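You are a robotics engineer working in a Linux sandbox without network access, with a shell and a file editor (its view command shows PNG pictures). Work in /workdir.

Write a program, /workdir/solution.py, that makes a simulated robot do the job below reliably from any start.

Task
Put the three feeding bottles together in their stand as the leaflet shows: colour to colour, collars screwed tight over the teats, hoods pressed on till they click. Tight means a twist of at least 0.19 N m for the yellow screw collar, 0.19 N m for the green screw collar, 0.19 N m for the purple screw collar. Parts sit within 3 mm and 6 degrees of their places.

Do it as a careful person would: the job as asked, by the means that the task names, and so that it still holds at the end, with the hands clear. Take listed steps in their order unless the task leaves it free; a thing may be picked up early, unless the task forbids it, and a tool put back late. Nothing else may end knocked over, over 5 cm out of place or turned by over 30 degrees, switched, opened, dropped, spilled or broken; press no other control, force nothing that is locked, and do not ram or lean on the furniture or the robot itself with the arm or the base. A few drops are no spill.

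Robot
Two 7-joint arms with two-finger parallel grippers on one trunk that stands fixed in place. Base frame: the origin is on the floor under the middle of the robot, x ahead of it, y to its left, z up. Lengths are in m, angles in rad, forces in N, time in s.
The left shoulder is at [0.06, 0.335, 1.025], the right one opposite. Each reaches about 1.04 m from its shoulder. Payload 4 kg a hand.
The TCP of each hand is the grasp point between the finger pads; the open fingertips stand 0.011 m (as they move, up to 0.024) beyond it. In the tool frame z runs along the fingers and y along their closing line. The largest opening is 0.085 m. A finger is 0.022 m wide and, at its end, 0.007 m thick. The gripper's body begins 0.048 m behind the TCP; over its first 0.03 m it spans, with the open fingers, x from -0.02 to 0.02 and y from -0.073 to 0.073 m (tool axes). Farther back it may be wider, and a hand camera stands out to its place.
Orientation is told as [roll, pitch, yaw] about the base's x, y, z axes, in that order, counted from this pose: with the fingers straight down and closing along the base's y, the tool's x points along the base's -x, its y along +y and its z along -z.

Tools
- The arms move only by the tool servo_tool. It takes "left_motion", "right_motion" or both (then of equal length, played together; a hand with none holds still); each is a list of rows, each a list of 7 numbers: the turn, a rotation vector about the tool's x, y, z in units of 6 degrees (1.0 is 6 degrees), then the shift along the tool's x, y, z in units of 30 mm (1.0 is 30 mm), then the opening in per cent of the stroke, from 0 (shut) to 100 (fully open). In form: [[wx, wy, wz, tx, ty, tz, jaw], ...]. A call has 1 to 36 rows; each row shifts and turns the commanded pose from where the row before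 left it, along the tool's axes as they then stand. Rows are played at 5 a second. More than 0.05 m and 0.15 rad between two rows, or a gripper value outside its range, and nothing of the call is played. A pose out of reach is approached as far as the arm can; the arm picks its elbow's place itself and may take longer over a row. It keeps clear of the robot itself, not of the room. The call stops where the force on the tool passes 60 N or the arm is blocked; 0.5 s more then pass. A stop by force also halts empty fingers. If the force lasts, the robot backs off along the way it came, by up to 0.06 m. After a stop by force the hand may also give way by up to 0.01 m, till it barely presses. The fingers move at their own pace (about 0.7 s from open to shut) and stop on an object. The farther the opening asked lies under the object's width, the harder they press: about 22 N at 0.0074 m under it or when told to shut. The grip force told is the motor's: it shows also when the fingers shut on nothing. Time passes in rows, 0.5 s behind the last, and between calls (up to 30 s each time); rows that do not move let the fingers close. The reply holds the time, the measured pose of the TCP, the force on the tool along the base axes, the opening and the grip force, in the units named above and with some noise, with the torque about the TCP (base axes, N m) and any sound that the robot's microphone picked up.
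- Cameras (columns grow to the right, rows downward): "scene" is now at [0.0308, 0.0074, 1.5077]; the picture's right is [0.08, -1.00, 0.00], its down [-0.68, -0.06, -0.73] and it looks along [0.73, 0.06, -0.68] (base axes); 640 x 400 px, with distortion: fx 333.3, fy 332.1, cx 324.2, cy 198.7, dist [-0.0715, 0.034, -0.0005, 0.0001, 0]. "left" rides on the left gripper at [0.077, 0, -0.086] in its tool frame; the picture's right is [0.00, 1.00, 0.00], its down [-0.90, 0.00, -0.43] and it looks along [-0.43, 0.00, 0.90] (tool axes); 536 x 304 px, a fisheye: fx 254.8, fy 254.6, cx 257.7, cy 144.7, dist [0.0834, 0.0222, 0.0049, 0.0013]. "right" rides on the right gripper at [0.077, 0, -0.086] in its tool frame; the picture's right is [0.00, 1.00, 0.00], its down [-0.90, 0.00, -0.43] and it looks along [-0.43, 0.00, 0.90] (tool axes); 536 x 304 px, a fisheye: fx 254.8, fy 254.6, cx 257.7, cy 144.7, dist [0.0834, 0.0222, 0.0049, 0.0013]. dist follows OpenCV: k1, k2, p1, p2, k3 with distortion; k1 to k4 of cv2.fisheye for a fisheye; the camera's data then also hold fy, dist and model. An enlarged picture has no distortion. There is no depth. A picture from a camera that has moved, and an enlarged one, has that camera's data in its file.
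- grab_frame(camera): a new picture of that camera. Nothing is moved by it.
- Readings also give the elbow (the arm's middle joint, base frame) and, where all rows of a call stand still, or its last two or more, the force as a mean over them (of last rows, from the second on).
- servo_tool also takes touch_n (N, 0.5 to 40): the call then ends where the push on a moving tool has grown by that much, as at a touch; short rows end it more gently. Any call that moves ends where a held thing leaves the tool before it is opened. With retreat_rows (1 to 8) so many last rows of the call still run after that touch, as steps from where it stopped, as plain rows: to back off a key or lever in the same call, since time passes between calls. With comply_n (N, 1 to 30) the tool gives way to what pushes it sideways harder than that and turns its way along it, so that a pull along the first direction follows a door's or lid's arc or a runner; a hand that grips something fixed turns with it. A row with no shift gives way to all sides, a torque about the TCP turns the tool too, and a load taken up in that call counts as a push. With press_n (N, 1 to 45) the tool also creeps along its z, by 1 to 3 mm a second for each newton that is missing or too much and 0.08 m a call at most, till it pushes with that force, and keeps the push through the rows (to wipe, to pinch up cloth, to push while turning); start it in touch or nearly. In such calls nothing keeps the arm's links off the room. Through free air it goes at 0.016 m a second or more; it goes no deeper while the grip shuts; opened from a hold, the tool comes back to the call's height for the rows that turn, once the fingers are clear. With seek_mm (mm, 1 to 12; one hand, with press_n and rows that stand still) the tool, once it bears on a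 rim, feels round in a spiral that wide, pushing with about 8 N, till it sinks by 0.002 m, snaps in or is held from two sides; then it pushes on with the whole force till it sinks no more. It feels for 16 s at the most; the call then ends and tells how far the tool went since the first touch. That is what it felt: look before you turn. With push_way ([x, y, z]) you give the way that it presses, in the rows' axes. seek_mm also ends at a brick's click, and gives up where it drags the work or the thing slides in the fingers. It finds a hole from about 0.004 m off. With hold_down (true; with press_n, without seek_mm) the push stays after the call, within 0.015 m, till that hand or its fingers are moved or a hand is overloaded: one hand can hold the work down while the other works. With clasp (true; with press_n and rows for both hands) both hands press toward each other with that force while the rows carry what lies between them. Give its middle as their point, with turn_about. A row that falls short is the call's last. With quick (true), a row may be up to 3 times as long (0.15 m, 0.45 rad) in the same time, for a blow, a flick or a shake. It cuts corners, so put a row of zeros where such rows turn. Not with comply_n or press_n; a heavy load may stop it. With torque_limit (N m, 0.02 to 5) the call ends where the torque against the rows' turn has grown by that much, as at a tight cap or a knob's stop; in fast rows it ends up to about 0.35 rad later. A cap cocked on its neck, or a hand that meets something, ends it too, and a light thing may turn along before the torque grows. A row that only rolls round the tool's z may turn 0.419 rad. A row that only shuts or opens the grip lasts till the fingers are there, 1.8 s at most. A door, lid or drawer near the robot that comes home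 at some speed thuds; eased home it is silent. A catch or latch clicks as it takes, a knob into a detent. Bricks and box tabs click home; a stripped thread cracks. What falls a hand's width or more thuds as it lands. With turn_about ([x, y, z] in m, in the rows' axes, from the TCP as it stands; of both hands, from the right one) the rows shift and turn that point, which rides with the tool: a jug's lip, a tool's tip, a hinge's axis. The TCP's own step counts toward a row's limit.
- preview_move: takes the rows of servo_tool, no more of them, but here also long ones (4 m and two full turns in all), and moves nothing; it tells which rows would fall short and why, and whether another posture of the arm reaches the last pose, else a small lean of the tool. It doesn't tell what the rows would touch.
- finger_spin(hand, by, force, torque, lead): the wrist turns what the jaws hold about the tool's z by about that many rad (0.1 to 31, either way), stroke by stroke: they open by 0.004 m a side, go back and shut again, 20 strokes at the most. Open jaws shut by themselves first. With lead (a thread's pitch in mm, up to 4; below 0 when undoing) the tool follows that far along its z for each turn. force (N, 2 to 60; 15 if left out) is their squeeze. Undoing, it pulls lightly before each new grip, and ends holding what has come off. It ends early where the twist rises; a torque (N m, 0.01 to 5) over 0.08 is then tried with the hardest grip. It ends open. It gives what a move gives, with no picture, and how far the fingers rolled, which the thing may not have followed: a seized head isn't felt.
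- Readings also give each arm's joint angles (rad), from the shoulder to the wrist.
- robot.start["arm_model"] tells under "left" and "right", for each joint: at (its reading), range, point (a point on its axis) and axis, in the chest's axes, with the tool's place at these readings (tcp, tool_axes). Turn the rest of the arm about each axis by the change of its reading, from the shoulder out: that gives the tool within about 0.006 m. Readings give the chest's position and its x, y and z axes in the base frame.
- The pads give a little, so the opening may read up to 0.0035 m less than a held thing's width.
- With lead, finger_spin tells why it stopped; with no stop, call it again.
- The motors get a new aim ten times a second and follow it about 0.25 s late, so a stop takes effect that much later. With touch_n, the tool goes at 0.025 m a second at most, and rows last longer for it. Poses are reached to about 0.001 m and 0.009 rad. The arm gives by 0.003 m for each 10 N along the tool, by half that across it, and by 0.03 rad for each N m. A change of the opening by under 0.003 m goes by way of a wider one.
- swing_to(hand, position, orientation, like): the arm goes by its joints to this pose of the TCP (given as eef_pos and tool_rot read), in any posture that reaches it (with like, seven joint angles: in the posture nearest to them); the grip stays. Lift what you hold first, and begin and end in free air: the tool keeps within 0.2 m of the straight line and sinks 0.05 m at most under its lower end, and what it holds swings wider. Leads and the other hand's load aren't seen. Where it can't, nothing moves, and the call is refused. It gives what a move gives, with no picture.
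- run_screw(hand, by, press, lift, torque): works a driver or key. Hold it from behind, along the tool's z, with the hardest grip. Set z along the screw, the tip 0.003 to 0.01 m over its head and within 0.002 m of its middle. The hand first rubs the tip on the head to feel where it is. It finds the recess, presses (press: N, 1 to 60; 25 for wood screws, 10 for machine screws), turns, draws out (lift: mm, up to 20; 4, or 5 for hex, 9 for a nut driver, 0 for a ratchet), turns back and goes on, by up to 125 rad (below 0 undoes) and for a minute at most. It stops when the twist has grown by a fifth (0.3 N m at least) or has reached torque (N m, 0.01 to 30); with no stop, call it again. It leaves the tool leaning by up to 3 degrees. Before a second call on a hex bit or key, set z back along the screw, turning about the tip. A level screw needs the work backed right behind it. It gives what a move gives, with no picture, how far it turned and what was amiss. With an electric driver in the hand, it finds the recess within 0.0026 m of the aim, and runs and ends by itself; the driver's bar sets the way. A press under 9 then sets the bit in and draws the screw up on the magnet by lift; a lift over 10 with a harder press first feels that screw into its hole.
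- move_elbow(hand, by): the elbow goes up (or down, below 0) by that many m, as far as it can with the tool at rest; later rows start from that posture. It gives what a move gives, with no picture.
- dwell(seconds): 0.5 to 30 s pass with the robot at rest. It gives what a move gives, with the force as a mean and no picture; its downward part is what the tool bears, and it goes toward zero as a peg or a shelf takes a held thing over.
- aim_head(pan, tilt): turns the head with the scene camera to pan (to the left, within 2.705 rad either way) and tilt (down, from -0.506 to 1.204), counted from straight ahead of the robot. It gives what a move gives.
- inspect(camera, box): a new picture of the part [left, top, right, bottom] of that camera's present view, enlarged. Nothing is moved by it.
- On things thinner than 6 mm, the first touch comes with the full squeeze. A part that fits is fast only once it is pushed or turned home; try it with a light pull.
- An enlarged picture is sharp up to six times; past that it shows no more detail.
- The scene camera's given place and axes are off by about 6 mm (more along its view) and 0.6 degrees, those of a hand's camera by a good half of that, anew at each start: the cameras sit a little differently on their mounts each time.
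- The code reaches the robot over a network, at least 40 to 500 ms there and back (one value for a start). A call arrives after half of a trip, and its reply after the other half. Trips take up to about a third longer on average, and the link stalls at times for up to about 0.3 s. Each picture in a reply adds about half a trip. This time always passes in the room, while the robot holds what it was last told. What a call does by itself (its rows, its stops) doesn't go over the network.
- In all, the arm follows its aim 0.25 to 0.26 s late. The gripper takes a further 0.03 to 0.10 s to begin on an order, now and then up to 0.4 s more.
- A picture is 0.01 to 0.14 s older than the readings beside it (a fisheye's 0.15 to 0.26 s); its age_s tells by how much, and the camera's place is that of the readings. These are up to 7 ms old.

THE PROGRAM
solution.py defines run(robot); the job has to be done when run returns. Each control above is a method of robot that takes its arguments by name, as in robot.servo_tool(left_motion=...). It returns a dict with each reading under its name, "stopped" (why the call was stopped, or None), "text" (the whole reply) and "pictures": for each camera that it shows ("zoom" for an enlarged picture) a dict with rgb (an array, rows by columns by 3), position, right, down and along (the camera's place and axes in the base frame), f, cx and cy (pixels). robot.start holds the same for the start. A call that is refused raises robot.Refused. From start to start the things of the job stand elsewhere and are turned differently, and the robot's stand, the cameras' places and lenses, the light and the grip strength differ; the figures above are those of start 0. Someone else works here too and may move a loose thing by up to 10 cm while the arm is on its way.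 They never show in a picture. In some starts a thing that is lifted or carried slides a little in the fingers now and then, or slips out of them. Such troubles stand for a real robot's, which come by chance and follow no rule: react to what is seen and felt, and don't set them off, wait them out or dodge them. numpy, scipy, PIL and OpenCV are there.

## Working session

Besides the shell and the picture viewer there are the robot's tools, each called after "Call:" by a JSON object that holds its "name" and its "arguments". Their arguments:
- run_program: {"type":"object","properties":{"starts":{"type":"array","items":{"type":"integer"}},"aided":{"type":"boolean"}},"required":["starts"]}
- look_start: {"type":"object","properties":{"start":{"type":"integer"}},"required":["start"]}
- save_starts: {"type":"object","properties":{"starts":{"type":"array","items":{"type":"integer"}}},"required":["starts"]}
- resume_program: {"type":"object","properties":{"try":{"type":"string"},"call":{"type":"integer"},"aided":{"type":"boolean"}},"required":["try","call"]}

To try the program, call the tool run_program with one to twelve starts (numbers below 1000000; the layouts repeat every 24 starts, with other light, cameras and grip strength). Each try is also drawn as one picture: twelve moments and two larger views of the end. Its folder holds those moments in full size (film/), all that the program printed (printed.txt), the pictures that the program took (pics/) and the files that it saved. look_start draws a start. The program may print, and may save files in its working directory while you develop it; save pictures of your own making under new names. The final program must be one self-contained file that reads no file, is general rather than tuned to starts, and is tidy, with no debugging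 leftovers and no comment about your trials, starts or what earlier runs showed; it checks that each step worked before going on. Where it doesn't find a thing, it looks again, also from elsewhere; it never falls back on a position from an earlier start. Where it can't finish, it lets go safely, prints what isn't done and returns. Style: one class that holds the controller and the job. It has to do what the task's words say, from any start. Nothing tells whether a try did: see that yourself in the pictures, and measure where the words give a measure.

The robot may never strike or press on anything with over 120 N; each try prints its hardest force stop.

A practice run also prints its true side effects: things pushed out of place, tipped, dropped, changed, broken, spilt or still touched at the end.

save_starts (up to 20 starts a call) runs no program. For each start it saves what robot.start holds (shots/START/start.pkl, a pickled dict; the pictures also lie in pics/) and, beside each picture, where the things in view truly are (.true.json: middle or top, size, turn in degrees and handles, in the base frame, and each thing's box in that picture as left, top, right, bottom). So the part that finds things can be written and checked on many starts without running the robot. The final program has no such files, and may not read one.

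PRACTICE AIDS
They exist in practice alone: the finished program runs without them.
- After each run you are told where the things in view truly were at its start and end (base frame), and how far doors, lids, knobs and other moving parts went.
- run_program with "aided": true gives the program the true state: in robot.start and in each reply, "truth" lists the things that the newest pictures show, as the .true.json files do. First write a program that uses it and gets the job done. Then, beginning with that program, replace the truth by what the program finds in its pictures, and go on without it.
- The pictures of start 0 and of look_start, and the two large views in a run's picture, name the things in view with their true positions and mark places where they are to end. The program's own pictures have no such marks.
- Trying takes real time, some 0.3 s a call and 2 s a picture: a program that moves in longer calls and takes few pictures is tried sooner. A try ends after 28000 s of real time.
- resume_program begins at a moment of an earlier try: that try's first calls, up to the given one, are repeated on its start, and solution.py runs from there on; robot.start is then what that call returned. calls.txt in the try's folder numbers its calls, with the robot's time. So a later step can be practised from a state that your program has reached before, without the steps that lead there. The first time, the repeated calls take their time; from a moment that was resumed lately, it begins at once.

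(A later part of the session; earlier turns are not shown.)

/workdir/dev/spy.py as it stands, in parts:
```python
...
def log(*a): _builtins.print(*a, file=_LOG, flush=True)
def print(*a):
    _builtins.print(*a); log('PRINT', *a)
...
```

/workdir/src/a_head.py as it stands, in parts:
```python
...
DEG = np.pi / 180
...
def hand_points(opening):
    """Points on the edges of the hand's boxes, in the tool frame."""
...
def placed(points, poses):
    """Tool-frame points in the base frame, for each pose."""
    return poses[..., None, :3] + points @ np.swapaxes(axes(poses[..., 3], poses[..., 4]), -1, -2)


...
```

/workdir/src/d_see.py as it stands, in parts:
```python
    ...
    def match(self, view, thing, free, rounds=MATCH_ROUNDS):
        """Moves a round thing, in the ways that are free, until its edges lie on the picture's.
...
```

View /workdir/view/b.png

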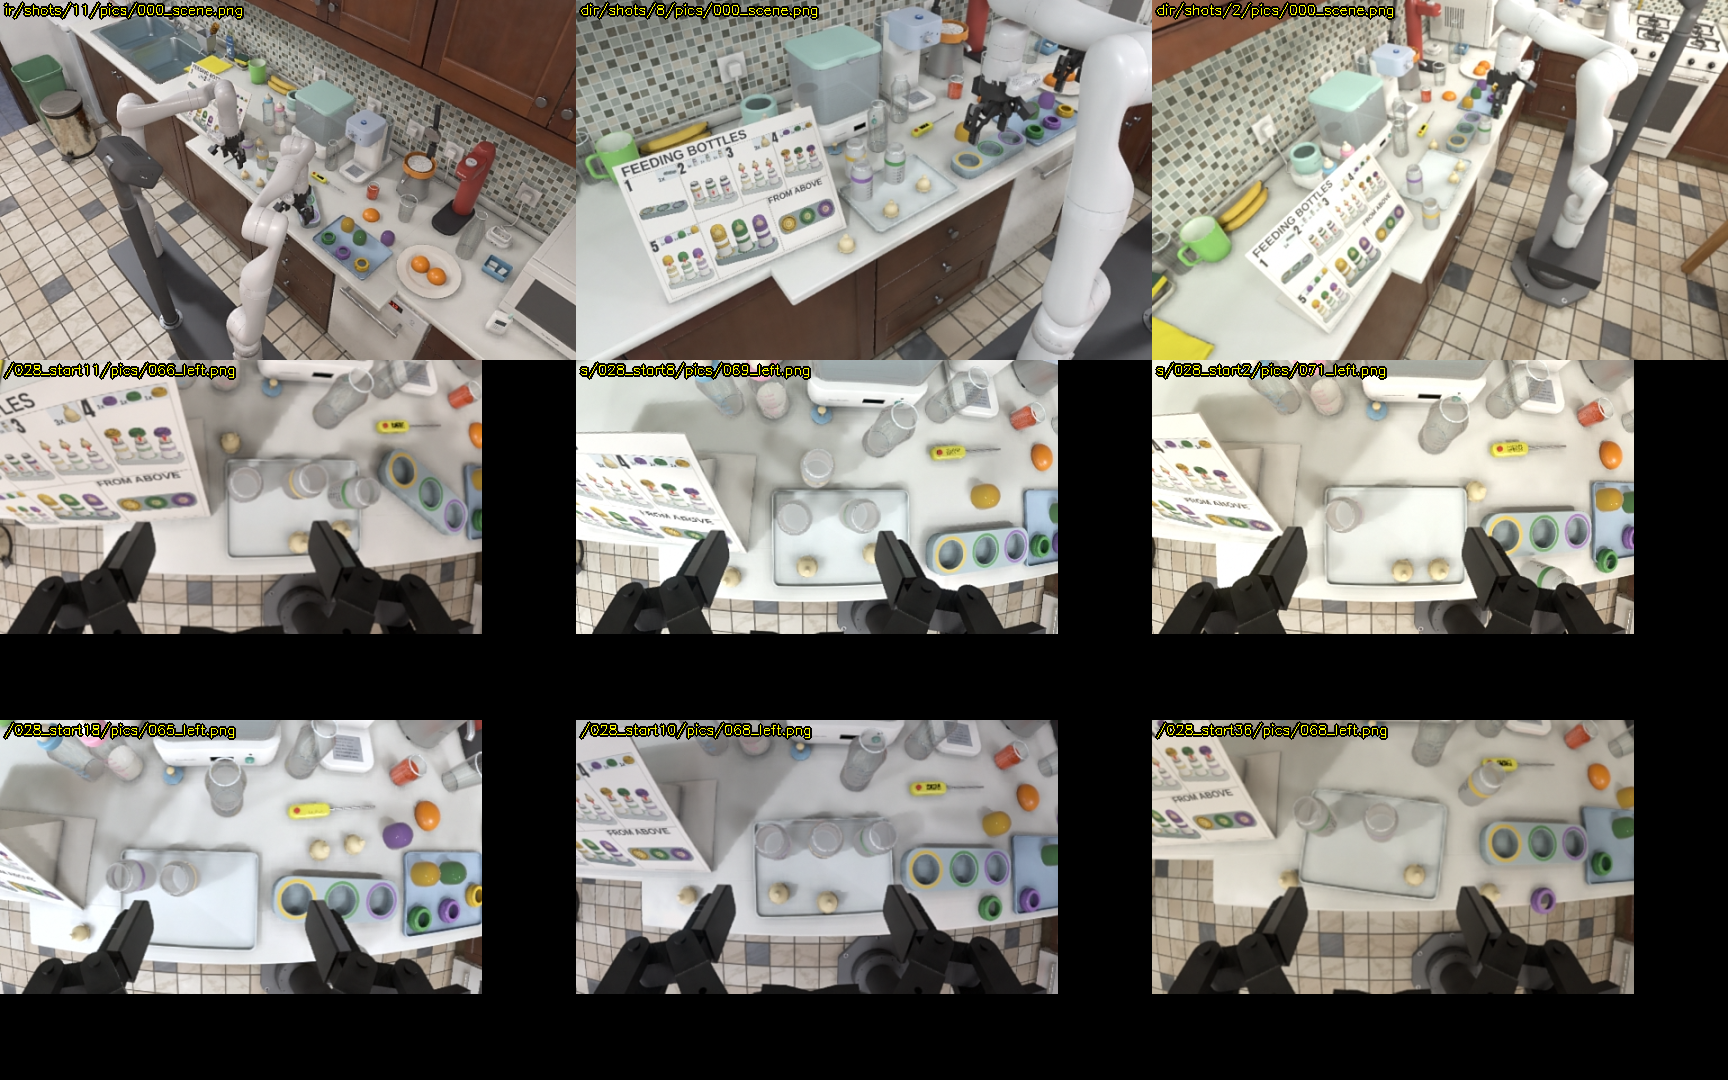

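```bash
cd /workdir; cat > dev/near.py <<'E'
import sys,re,glob,json,numpy as np
exec(open('/workdir/src/a_head.py').read())
def sheet_gap(P,L):
    a=np.radians(L['yaw']); R=np.array([[np.cos(a),np.sin(a),0],[-np.sin(a),np.cos(a),0],[0,0,1]])
    q=(P-[*L['centre'][:2],.9])@R.T; u=np.array([0,.134,.265])/.297; q[...,1]+=.0965
    t=np.clip(q@u,0,.297); c=t[...,None]*u; c[...,0]=np.clip(q[...,0],-.21,.21)
    return np.linalg.norm(q-c,axis=-1).min(-1)
def poses_of(f):
    out={'l':[], 'r':[]}
    for l in open(f):
        m=re.match(r'#(\d+) \[.*?\] (\w+) (\w) n=\d+ \[(.*?)\] h(\S+) l(\S+) .* o (\S+) g',l)
        if m: out[m[3]].append((int(m[1]),np.r_[[float(x) for x in m[4].split(',')],float(m[5])*DEG,float(m[6])*DEG],float(m[7])))
    return out
if __name__=='__main__':
  for d in sorted(glob.glob(f'/workdir/runs/{sys.argv[1]}*')):
    L=next((t for l in open(d+'/truth.jsonl') if 'leaflet' in l for t in json.loads(l)['truth'] if 'leaflet' in t['name']),None)
    if not L: continue
    S=poses_of(d+'/log.txt')['l']; ends=[];ways=[]
    for (n0,a,o),(n,b,_) in zip(S,S[1:]):
        if max(a[1],b[1])<.25: continue
        pts=hand_points(max(o,.03)); ends.append((sheet_gap(placed(pts,b),L),n))
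        if min(a[2],b[2])>1.11 and abs(a[3]-b[3])<3: ways.append((sheet_gap(placed(pts,np.linspace(a,b,12)),L).min(),n))
    print(d.split('/')[-1],'poses',[f'{g*1e3:.0f}#{n}' for g,n in sorted(ends)[:2]],'ways',[f'{g*1e3:.0f}#{n}' for g,n in sorted(ways)[:2]])
E
python3 dev/near.py 02[3-8] | tr -d "'" | awk '{print}' | sort -t'[' -k2 -n | head -24
```

```text
024_start11 poses [0#93, 0#92] ways [35#88, 36#97]
028_start11 poses [0#218, 0#88] ways [0#146, 0#217]
028_start8 poses [10#116, 19#119] ways [10#116, 10#118]
026_start24 poses [13#224, 20#229] ways [13#224, 13#226]
028_start24 poses [14#117, 21#123] ways [14#117, 14#119]
028_start18 poses [15#197, 15#198] ways [91#62, 91#71]
027_start10 poses [16#284, 17#283] ways [97#287, 97#288]
025_start10 poses [18#190, 18#191] ways [99#197, 103#186]
028_start10 poses [18#180, 18#181] ways [100#176, 104#112]
028_start23 poses [24#199, 24#200] ways [63#156, 63#165]
026_start38 poses [32#76, 32#78] ways [74#82, 76#73]
026_start40 poses [32#137, 32#139] ways [50#136, 53#145]
023_start7 poses [37#58, 37#59] ways [78#54, 81#63]
028_start13 poses [38#61, 40#63] ways [52#60, 57#69]
026_start27 poses [39#120, 40#121] ways [78#125, 78#116]
024_start3 poses [41#99, 41#100] ways [79#95, 108#108]
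026_start33 poses [42#172, 42#173] ways [76#84, 81#93]
028_start2 poses [43#72, 43#73] ways [74#68, 76#77]
023_start21 poses [44#84, 44#85] ways [70#80, 72#89]
025_start6 poses [52#168, 53#162] ways [77#161, 77#170]
026_start30 poses [53#193, 61#250] ways [53#193, 53#196]
027_start1 poses [55#222, 55#223] ways [108#226, 110#220]
026_start36 poses [58#265, 58#264] ways [98#120, 99#115]
028_start30 poses [61#166, 63#172] ways [69#84, 69#86]
```

```bash
cd /workdir; ls; wc -l src/*.py; cat build.sh; cat src/a_head.py
```

```text
__pycache__
build.sh
dev
layouts.py
mont.py
old
pics
runs
shots
showlog.py
solution.py
src
start0
view
  370 src/a_head.py
  413 src/c_move.py
  440 src/d_see.py
  403 src/e_job.py
    4 src/f_tail.py
 1630 total
#!/bin/bash
cd /workdir
S="src/a_head.py src/c_move.py src/d_see.py src/e_job.py"
case $1 in
final) cat $S src/f_tail.py | grep -v '^ *self\.note(' > solution.py;;
dev) cat $S dev/spy.py dev/real.py $2 > solution.py;;
esac
python3 -m py_compile solution.py && wc -l solution.py
"""Puts three feeding bottles together in their stand, guided by the two hand cameras.

A hand's pose is [x, y, z, heading, lean]: the fingers close along a level line, the camera is on the
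side that the heading points to, and the lean tips the fingers from straight down toward that side.
"""
from itertools import product
from types import SimpleNamespace

import cv2
import numpy as np
from scipy.ndimage import map_coordinates
from scipy.optimize import least_squares
from scipy.spatial import ConvexHull
from scipy.spatial.transform import Rotation

DEG = np.pi / 180
UP = np.array([0.0, 0.0, 1.0])
HANDS = ("left", "right")
SIDE = {"left": 1, "right": -1}
OTHER = {"left": "right", "right": "left"}
COLOURS = ("yellow", "green", "purple")
KINDS = ("bottle", "teat", "collar", "hood")
HUES = {"yellow": 80 * DEG, "green": 155 * DEG, "purple": 306 * DEG, None: 73 * DEG}

SHOULDER = np.array([0.06, 0.335, 1.025])
UPPER_ARM, FOREARM, WRIST_TO_TCP = 0.4208, 0.3143, 0.3095
STROKE = 0.085
CAMERA = np.array([0.077, 0.0, -0.086])
CAMERA_AXES = Rotation.from_euler("zy", [90, -25.5], degrees=True).as_matrix()
TOOL_AT_ZERO = np.diag([-1.0, 1.0, -1.0])

COUNTER_GUESS = 0.9
RING_SPACING, RING_HEIGHT, HOLE_FLOOR, TRAY_FLOOR, TRAY_RIM = 0.088, 0.0305, 0.008, 0.004, 0.012
TRAVEL_HEIGHT, PARK_HEIGHT = 0.22, 0.32
HEADINGS, LEANS = np.arange(-130, 131, 10) * DEG, np.arange(0, 49, 6) * DEG
RIGHTING_LEANS = np.arange(-72, 81, 8) * DEG
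THREAD_PITCH, COLLAR_HOME = 0.003, 0.0955
# A collar counts as tight once the twist has been over one of these values for so many small steps.
TIGHT_TWISTS = ((3, 0.275), (9, 0.225))

# bulk: (radius, top) of cylinders that enclose the part; width and opening: of the fingers when shut on it and
# when approaching; pads: the heights between which they hold it; seat: its foot over the bottle's when set on;
# entry: how far over its seat the fit gets close; patch: (radius, height) of a circle that has the part's colour;
# waists: the heights at which it is held when it has fallen; rocking: the tilt from which it rights itself.
PARTS = {
    "bottle": SimpleNamespace(bulk=[(0.028, 0.092), (0.022, 0.108)], width=0.056, opening=0.074,
                              pads=(0.054, 0.082), seat=0.0, entry=0.0225, patch=(0.028, 0.070),
                              waists=(0.066, 0.051, 0.036), rocking=10 * DEG),
    "teat": SimpleNamespace(bulk=[(0.021, 0.007), (0.016, 0.028), (0.007, 0.044)], width=0.032, opening=0.056,
                            pads=(0.0085, 0.019), seat=0.104, entry=0.004, patch=(0.009, 0.014),
                            waists=(0.008,), rocking=25 * DEG),
    "collar": SimpleNamespace(bulk=[(0.028, 0.021)], width=0.056, opening=0.068,
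                              pads=(0.002, 0.013), seat=0.0995, entry=0.012, patch=(0.021, 0.019),
                              waists=(0.007,), rocking=40 * DEG),
    "hood": SimpleNamespace(bulk=[(0.028, 0.036), (0.018, 0.046)], width=0.056, opening=0.070,
                            pads=(0.005, 0.019), seat=0.109, entry=0.008, patch=(0.014, 0.024),
                            waists=(0.010,), rocking=27 * DEG),
}

# Half sections of the round things: radius and height in mm, and how that corner shows in a picture.
SMOOTH, CREASE, CLEAR = range(3)
SECTIONS = {
    "ring": [(36.3, 0, CLEAR), (30.55, 0, CLEAR)],
    "bottle": [(0, 0, SMOOTH), (28, 0, SMOOTH), (28.3, 63.8, CREASE), (28.3, 76.8, CREASE), (26.5, 84.5, SMOOTH),
               (20.5, 93, SMOOTH), (21.8, 98, CREASE), (21.5, 106, CLEAR), (20.5, 108, SMOOTH), (18.5, 108, CLEAR),
               (18.5, 91, SMOOTH), (24, 80, SMOOTH), (0, 80, SMOOTH)],
    "teat": [(0, 0, SMOOTH), (17, 0, SMOOTH), (17, 4, SMOOTH), (20.7, 4, SMOOTH), (20.9, 6.4, CREASE),
             (16.5, 7, SMOOTH), (16.3, 10, CREASE), (16.2, 18.2, SMOOTH), (14.1, 23.7, SMOOTH), (8, 30, SMOOTH),
             (5.7, 34, SMOOTH), (5.7, 38, SMOOTH), (6.4, 41.2, SMOOTH), (4, 44.2, CREASE), (0, 44.2, SMOOTH)],
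    "collar": [(22, 0, CREASE), (27.9, 0, CREASE), (27.6, 14, CREASE), (25, 14, SMOOTH), (24.9, 19.3, CREASE),
               (23.5, 21, CREASE), (17, 21, CREASE), (17, 16, SMOOTH), (22, 16, SMOOTH)],
    "hood": [(0, 0, SMOOTH), (28.2, 0, CLEAR), (28.1, 17.5, SMOOTH), (25.1, 33.2, SMOOTH), (22, 37.5, SMOOTH),
             (18, 41, SMOOTH), (13, 43.5, SMOOTH), (8, 45, SMOOTH), (0, 46, SMOOTH)],
}

# The rounds of a match: how much the edges are blurred, how many guesses are kept and how many each one begets.
MATCH_ROUNDS = ((0.0012, 24, 20), (0.0008, 24, 20), (0.0006, 12, 20), (0.0004, 6, 30), (0.0002, 2, 60),
                (0.0001, 1, 100), (0.00005, 1, 100))
ROUGH_ROUNDS = ((0.002, 5, 20), (0.0012, 3, 20), (0.0008, 1, 40))
POOR_MATCH, FAIR_MATCH, GOOD_MATCH = 0.17, 0.25, 0.31
MOST_TROUBLES = 16


def axes(heading, lean):
    """The tool's axes as columns; the angles may be arrays."""
    heading, lean = np.broadcast_arrays(heading, lean)
    ch, sh, cl, sl = np.cos(heading), np.sin(heading), np.cos(lean), np.sin(lean)
    rows = [[cl * ch, sh, sl * ch], [cl * sh, -ch, sl * sh], [sl, 0 * sl, -cl]]
    return np.moveaxis(np.array(rows), (0, 1), (-2, -1))


def level(heading):
    return np.stack([np.cos(heading), np.sin(heading), 0 * heading], -1)


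def tallness(kind):
    return max(height for _, height, _ in SECTIONS[kind]) / 1000


def middle(part):
    return part.foot + part.axis * tallness(part.kind) / 2


def tilt(part):
    return np.arccos(np.clip(part.axis[2], -1, 1))


def has_fallen(part):
    return tilt(part) > 15 * DEG


def underside(kind, axis):
    """How far the lowest point of a part with this axis lies under its foot."""
    return max(radius * np.hypot(*axis[:2]) - height * axis[2] for radius, height, _ in SECTIONS[kind]) / 1000


def attitudes(kind):
    """Directions that the axis of a dropped part may have, close enough together to start a match from."""
    tilts, around = ((0, 90), 16) if kind == "bottle" else ((0, 40, 80, 115, 150, 180), 10.5)
    return [np.cos(down) * UP + np.sin(down) * way for down in np.array(tilts) * DEG
            for way in level(np.linspace(0, 2 * np.pi, max(int(around * np.sin(down)), 1), endpoint=False))]


def altered(thing, **changes):
    return SimpleNamespace(**{**vars(thing), **changes})


def named(part):
    return f"{part.colour} {part.kind}" if part.colour else part.kind


def cylinders(part):
    """Upright cylinders (x, y, radius, top) that enclose a part."""
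    bulk = PARTS[part.kind].bulk
    if not has_fallen(part):
        return [[*part.foot[:2], radius, part.foot[2] + top] for radius, top in bulk]
    centres = part.foot + np.outer([0.15, 0.5, 0.85], part.axis * tallness(part.kind))
    return [[x, y, bulk[0][0], z + bulk[0][0] * max(np.sin(tilt(part)), 0.25)] for x, y, z in centres]


def apart(a, b):
    """The level distance between two points."""
    return np.linalg.norm((a - b)[..., :2], axis=-1)


def unit(vectors):
    return vectors / np.maximum(np.linalg.norm(vectors, axis=-1, keepdims=True), 1e-12)


def dot(a, b):
    return np.sum(a * b, -1)


def square_to(direction):
    """Two unit vectors at right angles to this one and to each other."""
    return np.linalg.svd(direction[None])[2][1:]


def wrapped(angle):
    return (angle + np.pi) % (2 * np.pi) - np.pi


def lifted(pose, by):
    return pose + np.array([0, 0, by, 0, 0])


def at_height(pose, z):
    pose = np.array(pose, float)
    pose[..., 2] = z
    return pose


def in_steps(poses, step, turn):
    """Closely spaced poses along the straight lines from the first pose through the others."""
    steps = []
    for start, goal in zip(poses, poses[1:]):
        count = int(max(np.linalg.norm((goal - start)[:3]) / step, np.hypot(*(goal - start)[3:]) / turn)) + 1
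        steps.extend(np.linspace(start, goal, count + 1)[1:])
    return steps


def excess(value, limit, unit):
    """A cost that grows once the value is over its limit."""
    return (np.maximum(value - limit, 0) / unit) ** 2


def fingertip(opening):
    """How far the fingertips stand beyond the TCP."""
    return np.interp(opening, [0, 0.032, 0.056, 0.072, STROKE], [0.024, 0.0232, 0.020, 0.016, 0.011])


def hand_boxes(opening):
    """Boxes (low corner, high corner) in the tool frame that enclose the hand."""
    gap, tip = opening / 2, fingertip(opening)
    link = 0.060 + 0.15 * opening
    finger = [((-0.011, gap, tip - 0.006), (0.011, gap + 0.007, tip)),
              ((-0.011, gap, tip - 0.040), (0.011, gap + 0.0135, tip - 0.006)),
              ((-0.015, gap, tip - 0.055), (0.015, gap + 0.031, tip - 0.040)),
              ((-0.019, 0.020, -0.085), (0.019, max(link, gap + 0.031), tip - 0.055))]
    mirrored = [((a[0], -b[1], a[2]), (b[0], -a[1], b[2])) for a, b in finger]
    rest = [((-0.019, -0.020, -0.100), (0.019, 0.020, -0.046)),
            ((-0.035, -0.035, -0.200), (0.035, 0.035, -0.097)),
            ((-0.054, -0.016, -0.116), (-0.030, 0.016, -0.079)),
            ((0.035, -0.006, -0.120), (0.068, 0.006, -0.100)),
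            ((0.066, -0.012, -0.110), (0.094, 0.012, -0.079)),
            ((0.035, -0.045, -0.162), (0.080, 0.045, -0.135)),
            ((-0.042, -0.042, -0.350), (0.042, 0.042, -0.200))]
    return np.array(finger + mirrored + rest)


def hand_points(opening):
    """Points on the edges of the hand's boxes, in the tool frame."""
    points = []
    for low, high in hand_boxes(opening):
        spacing = 0.015 if high[2] > -0.09 else 0.03
        ticks = [np.linspace(a, b, int((b - a) / spacing) + 2) for a, b in zip(low, high)]
        grid = np.array(list(product(*ticks)))
        points.append(grid[(np.isclose(grid, low) | np.isclose(grid, high)).sum(1) >= 2])
    return np.concatenate(points)


def placed(points, poses):
    """Tool-frame points in the base frame, for each pose."""
    return poses[..., None, :3] + points @ np.swapaxes(axes(poses[..., 3], poses[..., 4]), -1, -2)


def grasp_poses(foot, pads, width, heading, lean):
    """Poses that hold an upright round part with the pads' lowest corner at pads[0] above its foot."""
    heading, lean = np.broadcast_arrays(heading, lean)
    half, slope = (pads[1] - pads[0]) / 2, np.tan(np.maximum(lean, 1e-3))
    ahead = np.minimum(half / slope, 0.022 / np.cos(lean) - half * slope)
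    corner = foot + pads[0] * UP - level(heading) * ((ahead - half * slope) / 2)[..., None]
    tcp = corner - axes(heading, lean) @ np.array([-0.011, 0, fingertip(width)])
    return np.concatenate([tcp, heading[..., None], lean[..., None]], -1)


def bearing(hand, point):
    return np.arctan2(point[..., 1] - SIDE[hand] * SHOULDER[1], point[..., 0] - SHOULDER[0])


def posture(hand, poses, flipped=False):
    """Joint angles with the elbow up (the wrist bent the other way if flipped), and the wrist from the shoulder."""
    mirror = np.array([1, SIDE[hand], 1])
    tool = axes(poses[..., 3], poses[..., 4])
    x, z = tool[..., 0] * mirror, tool[..., 2] * mirror
    wrist = poses[..., :3] * mirror - WRIST_TO_TCP * z - SHOULDER
    span, turn = np.linalg.norm(wrist, axis=-1), np.arctan2(wrist[..., 1], wrist[..., 0])
    elbow = np.arccos(np.clip((span ** 2 - UPPER_ARM ** 2 - FOREARM ** 2) / (2 * UPPER_ARM * FOREARM), -1, 1))
    rise = np.arcsin(wrist[..., 2] / span) + np.arctan2(FOREARM * np.sin(elbow), UPPER_ARM + FOREARM * np.cos(elbow))
    forearm = level(turn) * np.cos(rise - elbow)[..., None] + UP * np.sin(rise - elbow)[..., None]
    across = level(turn + np.pi / 2)
    under = np.cross(across, forearm)
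    sign = -1 if flipped else 1
    twist = np.arctan2(sign * dot(z, across), sign * dot(z, under))
    hinge = across * np.cos(twist)[..., None] - under * np.sin(twist)[..., None]
    roll = np.arctan2(-dot(x, hinge), -dot(x, np.cross(hinge, z)))
    bend = sign * np.arccos(np.clip(dot(z, forearm), -1, 1))
    return np.stack([-turn, np.pi / 2 - rise, 0 * turn, elbow, twist, bend, roll], -1), wrist


def strain(hand, poses, flipped=False):
    """How awkward the poses are for the arm: 0 where they are easy, infinite where they are out of reach."""
    joints, wrist = posture(hand, poses, flipped)
    span, out = np.linalg.norm(wrist, axis=-1), np.hypot(wrist[..., 0], wrist[..., 1])
    twist, bend, roll = np.moveaxis(np.abs(joints[..., 4:]), -1, 0)
    cost = (excess(span, 0.69, 0.02) + excess(-out, -0.37, 0.1 if flipped else 0.035) + excess(-bend, -0.6, 0.2)
            + excess(bend, 1.85, 0.1) + excess(twist, 1.2, 0.5) + excess(roll, 1.6, 0.5))
    able = (span < 0.725) & (span > 0.27) & (bend > 0.25) & (bend < 1.98) & (twist < 2.3) & (roll < 2.5)
    return np.where(able, cost, np.inf)


def raised(hand, poses, z):
    """The poses at that height, leaning as much more as the arm needs to reach them."""
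    poses = np.repeat(np.array(poses, float)[None], 13, 0)
    more = np.arange(13).reshape(-1, *[1] * (poses.ndim - 2))
    poses[..., 2] = z
    poses[..., 4] += 3 * DEG * more
    best = np.argmin(np.minimum(strain(hand, poses), 1e3) + 0.5 * more, 0)
    return np.take_along_axis(poses, best[None, ..., None], 0)[0]


def route(hand, start, goal):
    """Poses that lead from one high pose to another: straight if the arm can do that, else at one steady lean."""
    ways = [[goal]] + [[np.r_[start[:4], lean], np.r_[goal[:4], lean], goal] for lean in (start[4], goal[4], 20 * DEG)]
    return min(ways, key=lambda way: np.isinf(strain(hand, np.array(in_steps([start, *way], 0.02, 0.07)))).sum())


def fisheye(seen, lens):
    """The pixels at which points, given in the camera's axes, appear in its whole view."""
    out = np.maximum(np.hypot(seen[..., 0], seen[..., 1]), 1e-9)
    angle = np.arctan2(out, seen[..., 2])
    radius = angle * np.polyval([*lens["dist"][::-1], 1], angle ** 2)
    return seen[..., :2] * (radius / out)[..., None] * [lens["f"], lens["fy"]] + [lens["cx"], lens["cy"]]


def chroma(rgb, colour):
    """How strongly white-balanced pixels have this colour's hue, and how far they are off it."""
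    red, green, blue = np.moveaxis(np.log(rgb + 0.04), -1, 0)
    a, b, hue = red - green, (red + green) / 2 - blue, HUES[colour]
    return a * np.cos(hue) + b * np.sin(hue), b * np.cos(hue) - a * np.sin(hue)


def tint(rgb, colour):
    """How much the pixels look like this colour; the teats, which have none, are a pale yellow."""
    strength, off = chroma(rgb, colour)
    like = strength - 1.5 * np.abs(off)
    return np.nan_to_num(like if colour else np.minimum(like, 0.75 - 1.5 * like)).astype(np.float32)


def look_up(image, pixels, outside=0.0):
    """The image's values at these pixels (column, row)."""
    flat = pixels.reshape(-1, pixels.shape[-2], 2).astype(np.float32)
    values = cv2.remap(image, flat, None, cv2.INTER_LINEAR, borderValue=(outside,) * 3)
    return values.reshape(*pixels.shape[:-1], *image.shape[2:])


def peaks(points, merit, least):
    """The best few of these grid points at which the merit has a peak."""
    merit = cv2.GaussianBlur(merit, (0, 0), 1.2)
    top = (merit == cv2.dilate(merit, np.ones((19, 19)))) & (merit > least)
    return list(points[top][np.argsort(-merit[top])][:8])


def edge_field(rgb):
    """The picture's sharp edges, all about equally strong, as the cosine and sine of twice their normal's angle."""
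    mix = np.array([[1 / 3, 1 / 3, 1 / 3], [1, -1, 0], [0.6, 0.6, -1.2]], np.float32)
    down, right = np.gradient(cv2.GaussianBlur(np.sqrt(rgb + 0.02) @ mix.T, (0, 0), 1.0), axis=(0, 1))
    slope = np.sqrt(np.sum(right ** 2 + down ** 2, -1)) + 1e-6
    ridge = np.maximum(slope - cv2.GaussianBlur(slope, (0, 0), 2.5), 0)
    weight = ridge / (cv2.dilate(ridge, np.ones((5, 5))) + 0.003) / slope ** 2
    return np.stack([np.sum(right ** 2 - down ** 2, -1), 2 * dot(right, down)], -1) * weight[..., None]


def outline(kind, foot, axis, eye):
    """Points on the edges that an eye sees of a round thing, and the directions of these edges."""
    corners, shows = np.array(SECTIONS[kind])[:, :2] / 1000, np.array(SECTIONS[kind])[:, 2]
    eye_up = (eye - foot) @ axis
    toward = unit(eye - foot - eye_up * axis + 1e-9 * level(0.3))
    eye_out = (eye - foot) @ toward
    sides = np.roll(corners, -1, 0) - corners
    normals = unit(sides[:, ::-1] * [1, -1])
    edges = []
    for k, (radius, height) in enumerate(corners):
        angles = np.linspace(0, 2 * np.pi, int(radius / 0.0003), endpoint=False)
        before, after = normals[[k - 1, k]] @ [eye_out * np.cos(angles) - radius, eye_up - height + 0 * angles] > 0
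        convex = normals[k - 1] @ sides[k] < 0
        angles = angles[[(before != after) & convex, before | after, angles >= 0][int(shows[k])]]
        edges += [(radius * out + height * UP, np.cross(UP, out), shows[k] == CLEAR) for out in level(angles)]
        grazing = normals[k] @ [radius, height - eye_up] / max(normals[k, 0] * eye_out, 1e-9)
        if abs(grazing) < 1 and normals[k, 0] > 0:
            count = int(np.linalg.norm(sides[k]) / 0.002) + 1
            for out, part in product(level(np.arccos(grazing) * np.array([1, -1])), (np.arange(count) + 0.5) / count):
                side = sides[k, 0] * out + sides[k, 1] * UP
                edges.append((radius * out + height * UP + part * side, unit(side), False))
    points, directions, clear = map(np.array, zip(*edges))
    solid = cv2.fillPoly(np.zeros((480, 160), np.uint8), [np.round(corners * 4000).astype(np.int32)], 1)
    rays = points[:, None] + unit([eye_out, 0, eye_up] - points)[:, None] * np.arange(0.001, 0.1, 0.001)[:, None]
    inside = map_coordinates(cv2.erode(solid, np.ones((5, 5))), [rays[..., 2] * 4000, apart(rays, 0) * 4000], order=0)
    seen = clear | ~inside.any(1)
    frame = np.array([toward, np.cross(axis, toward), axis])
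    return foot + points[seen] @ frame, directions[seen] @ frame


def freedom(shifts, turns=()):
    """The ways in which a thing may be out of place, each by its likely size: rows of shift and rotation vector."""
    return np.array([[*shift, 0, 0, 0] for shift in shifts] + [[0, 0, 0, *turn] for turn in turns])


def stand_rings(x, y, z, heading):
    return np.array([x, y, z]) + np.outer([-1, 0, 1], RING_SPACING * level(heading))
```

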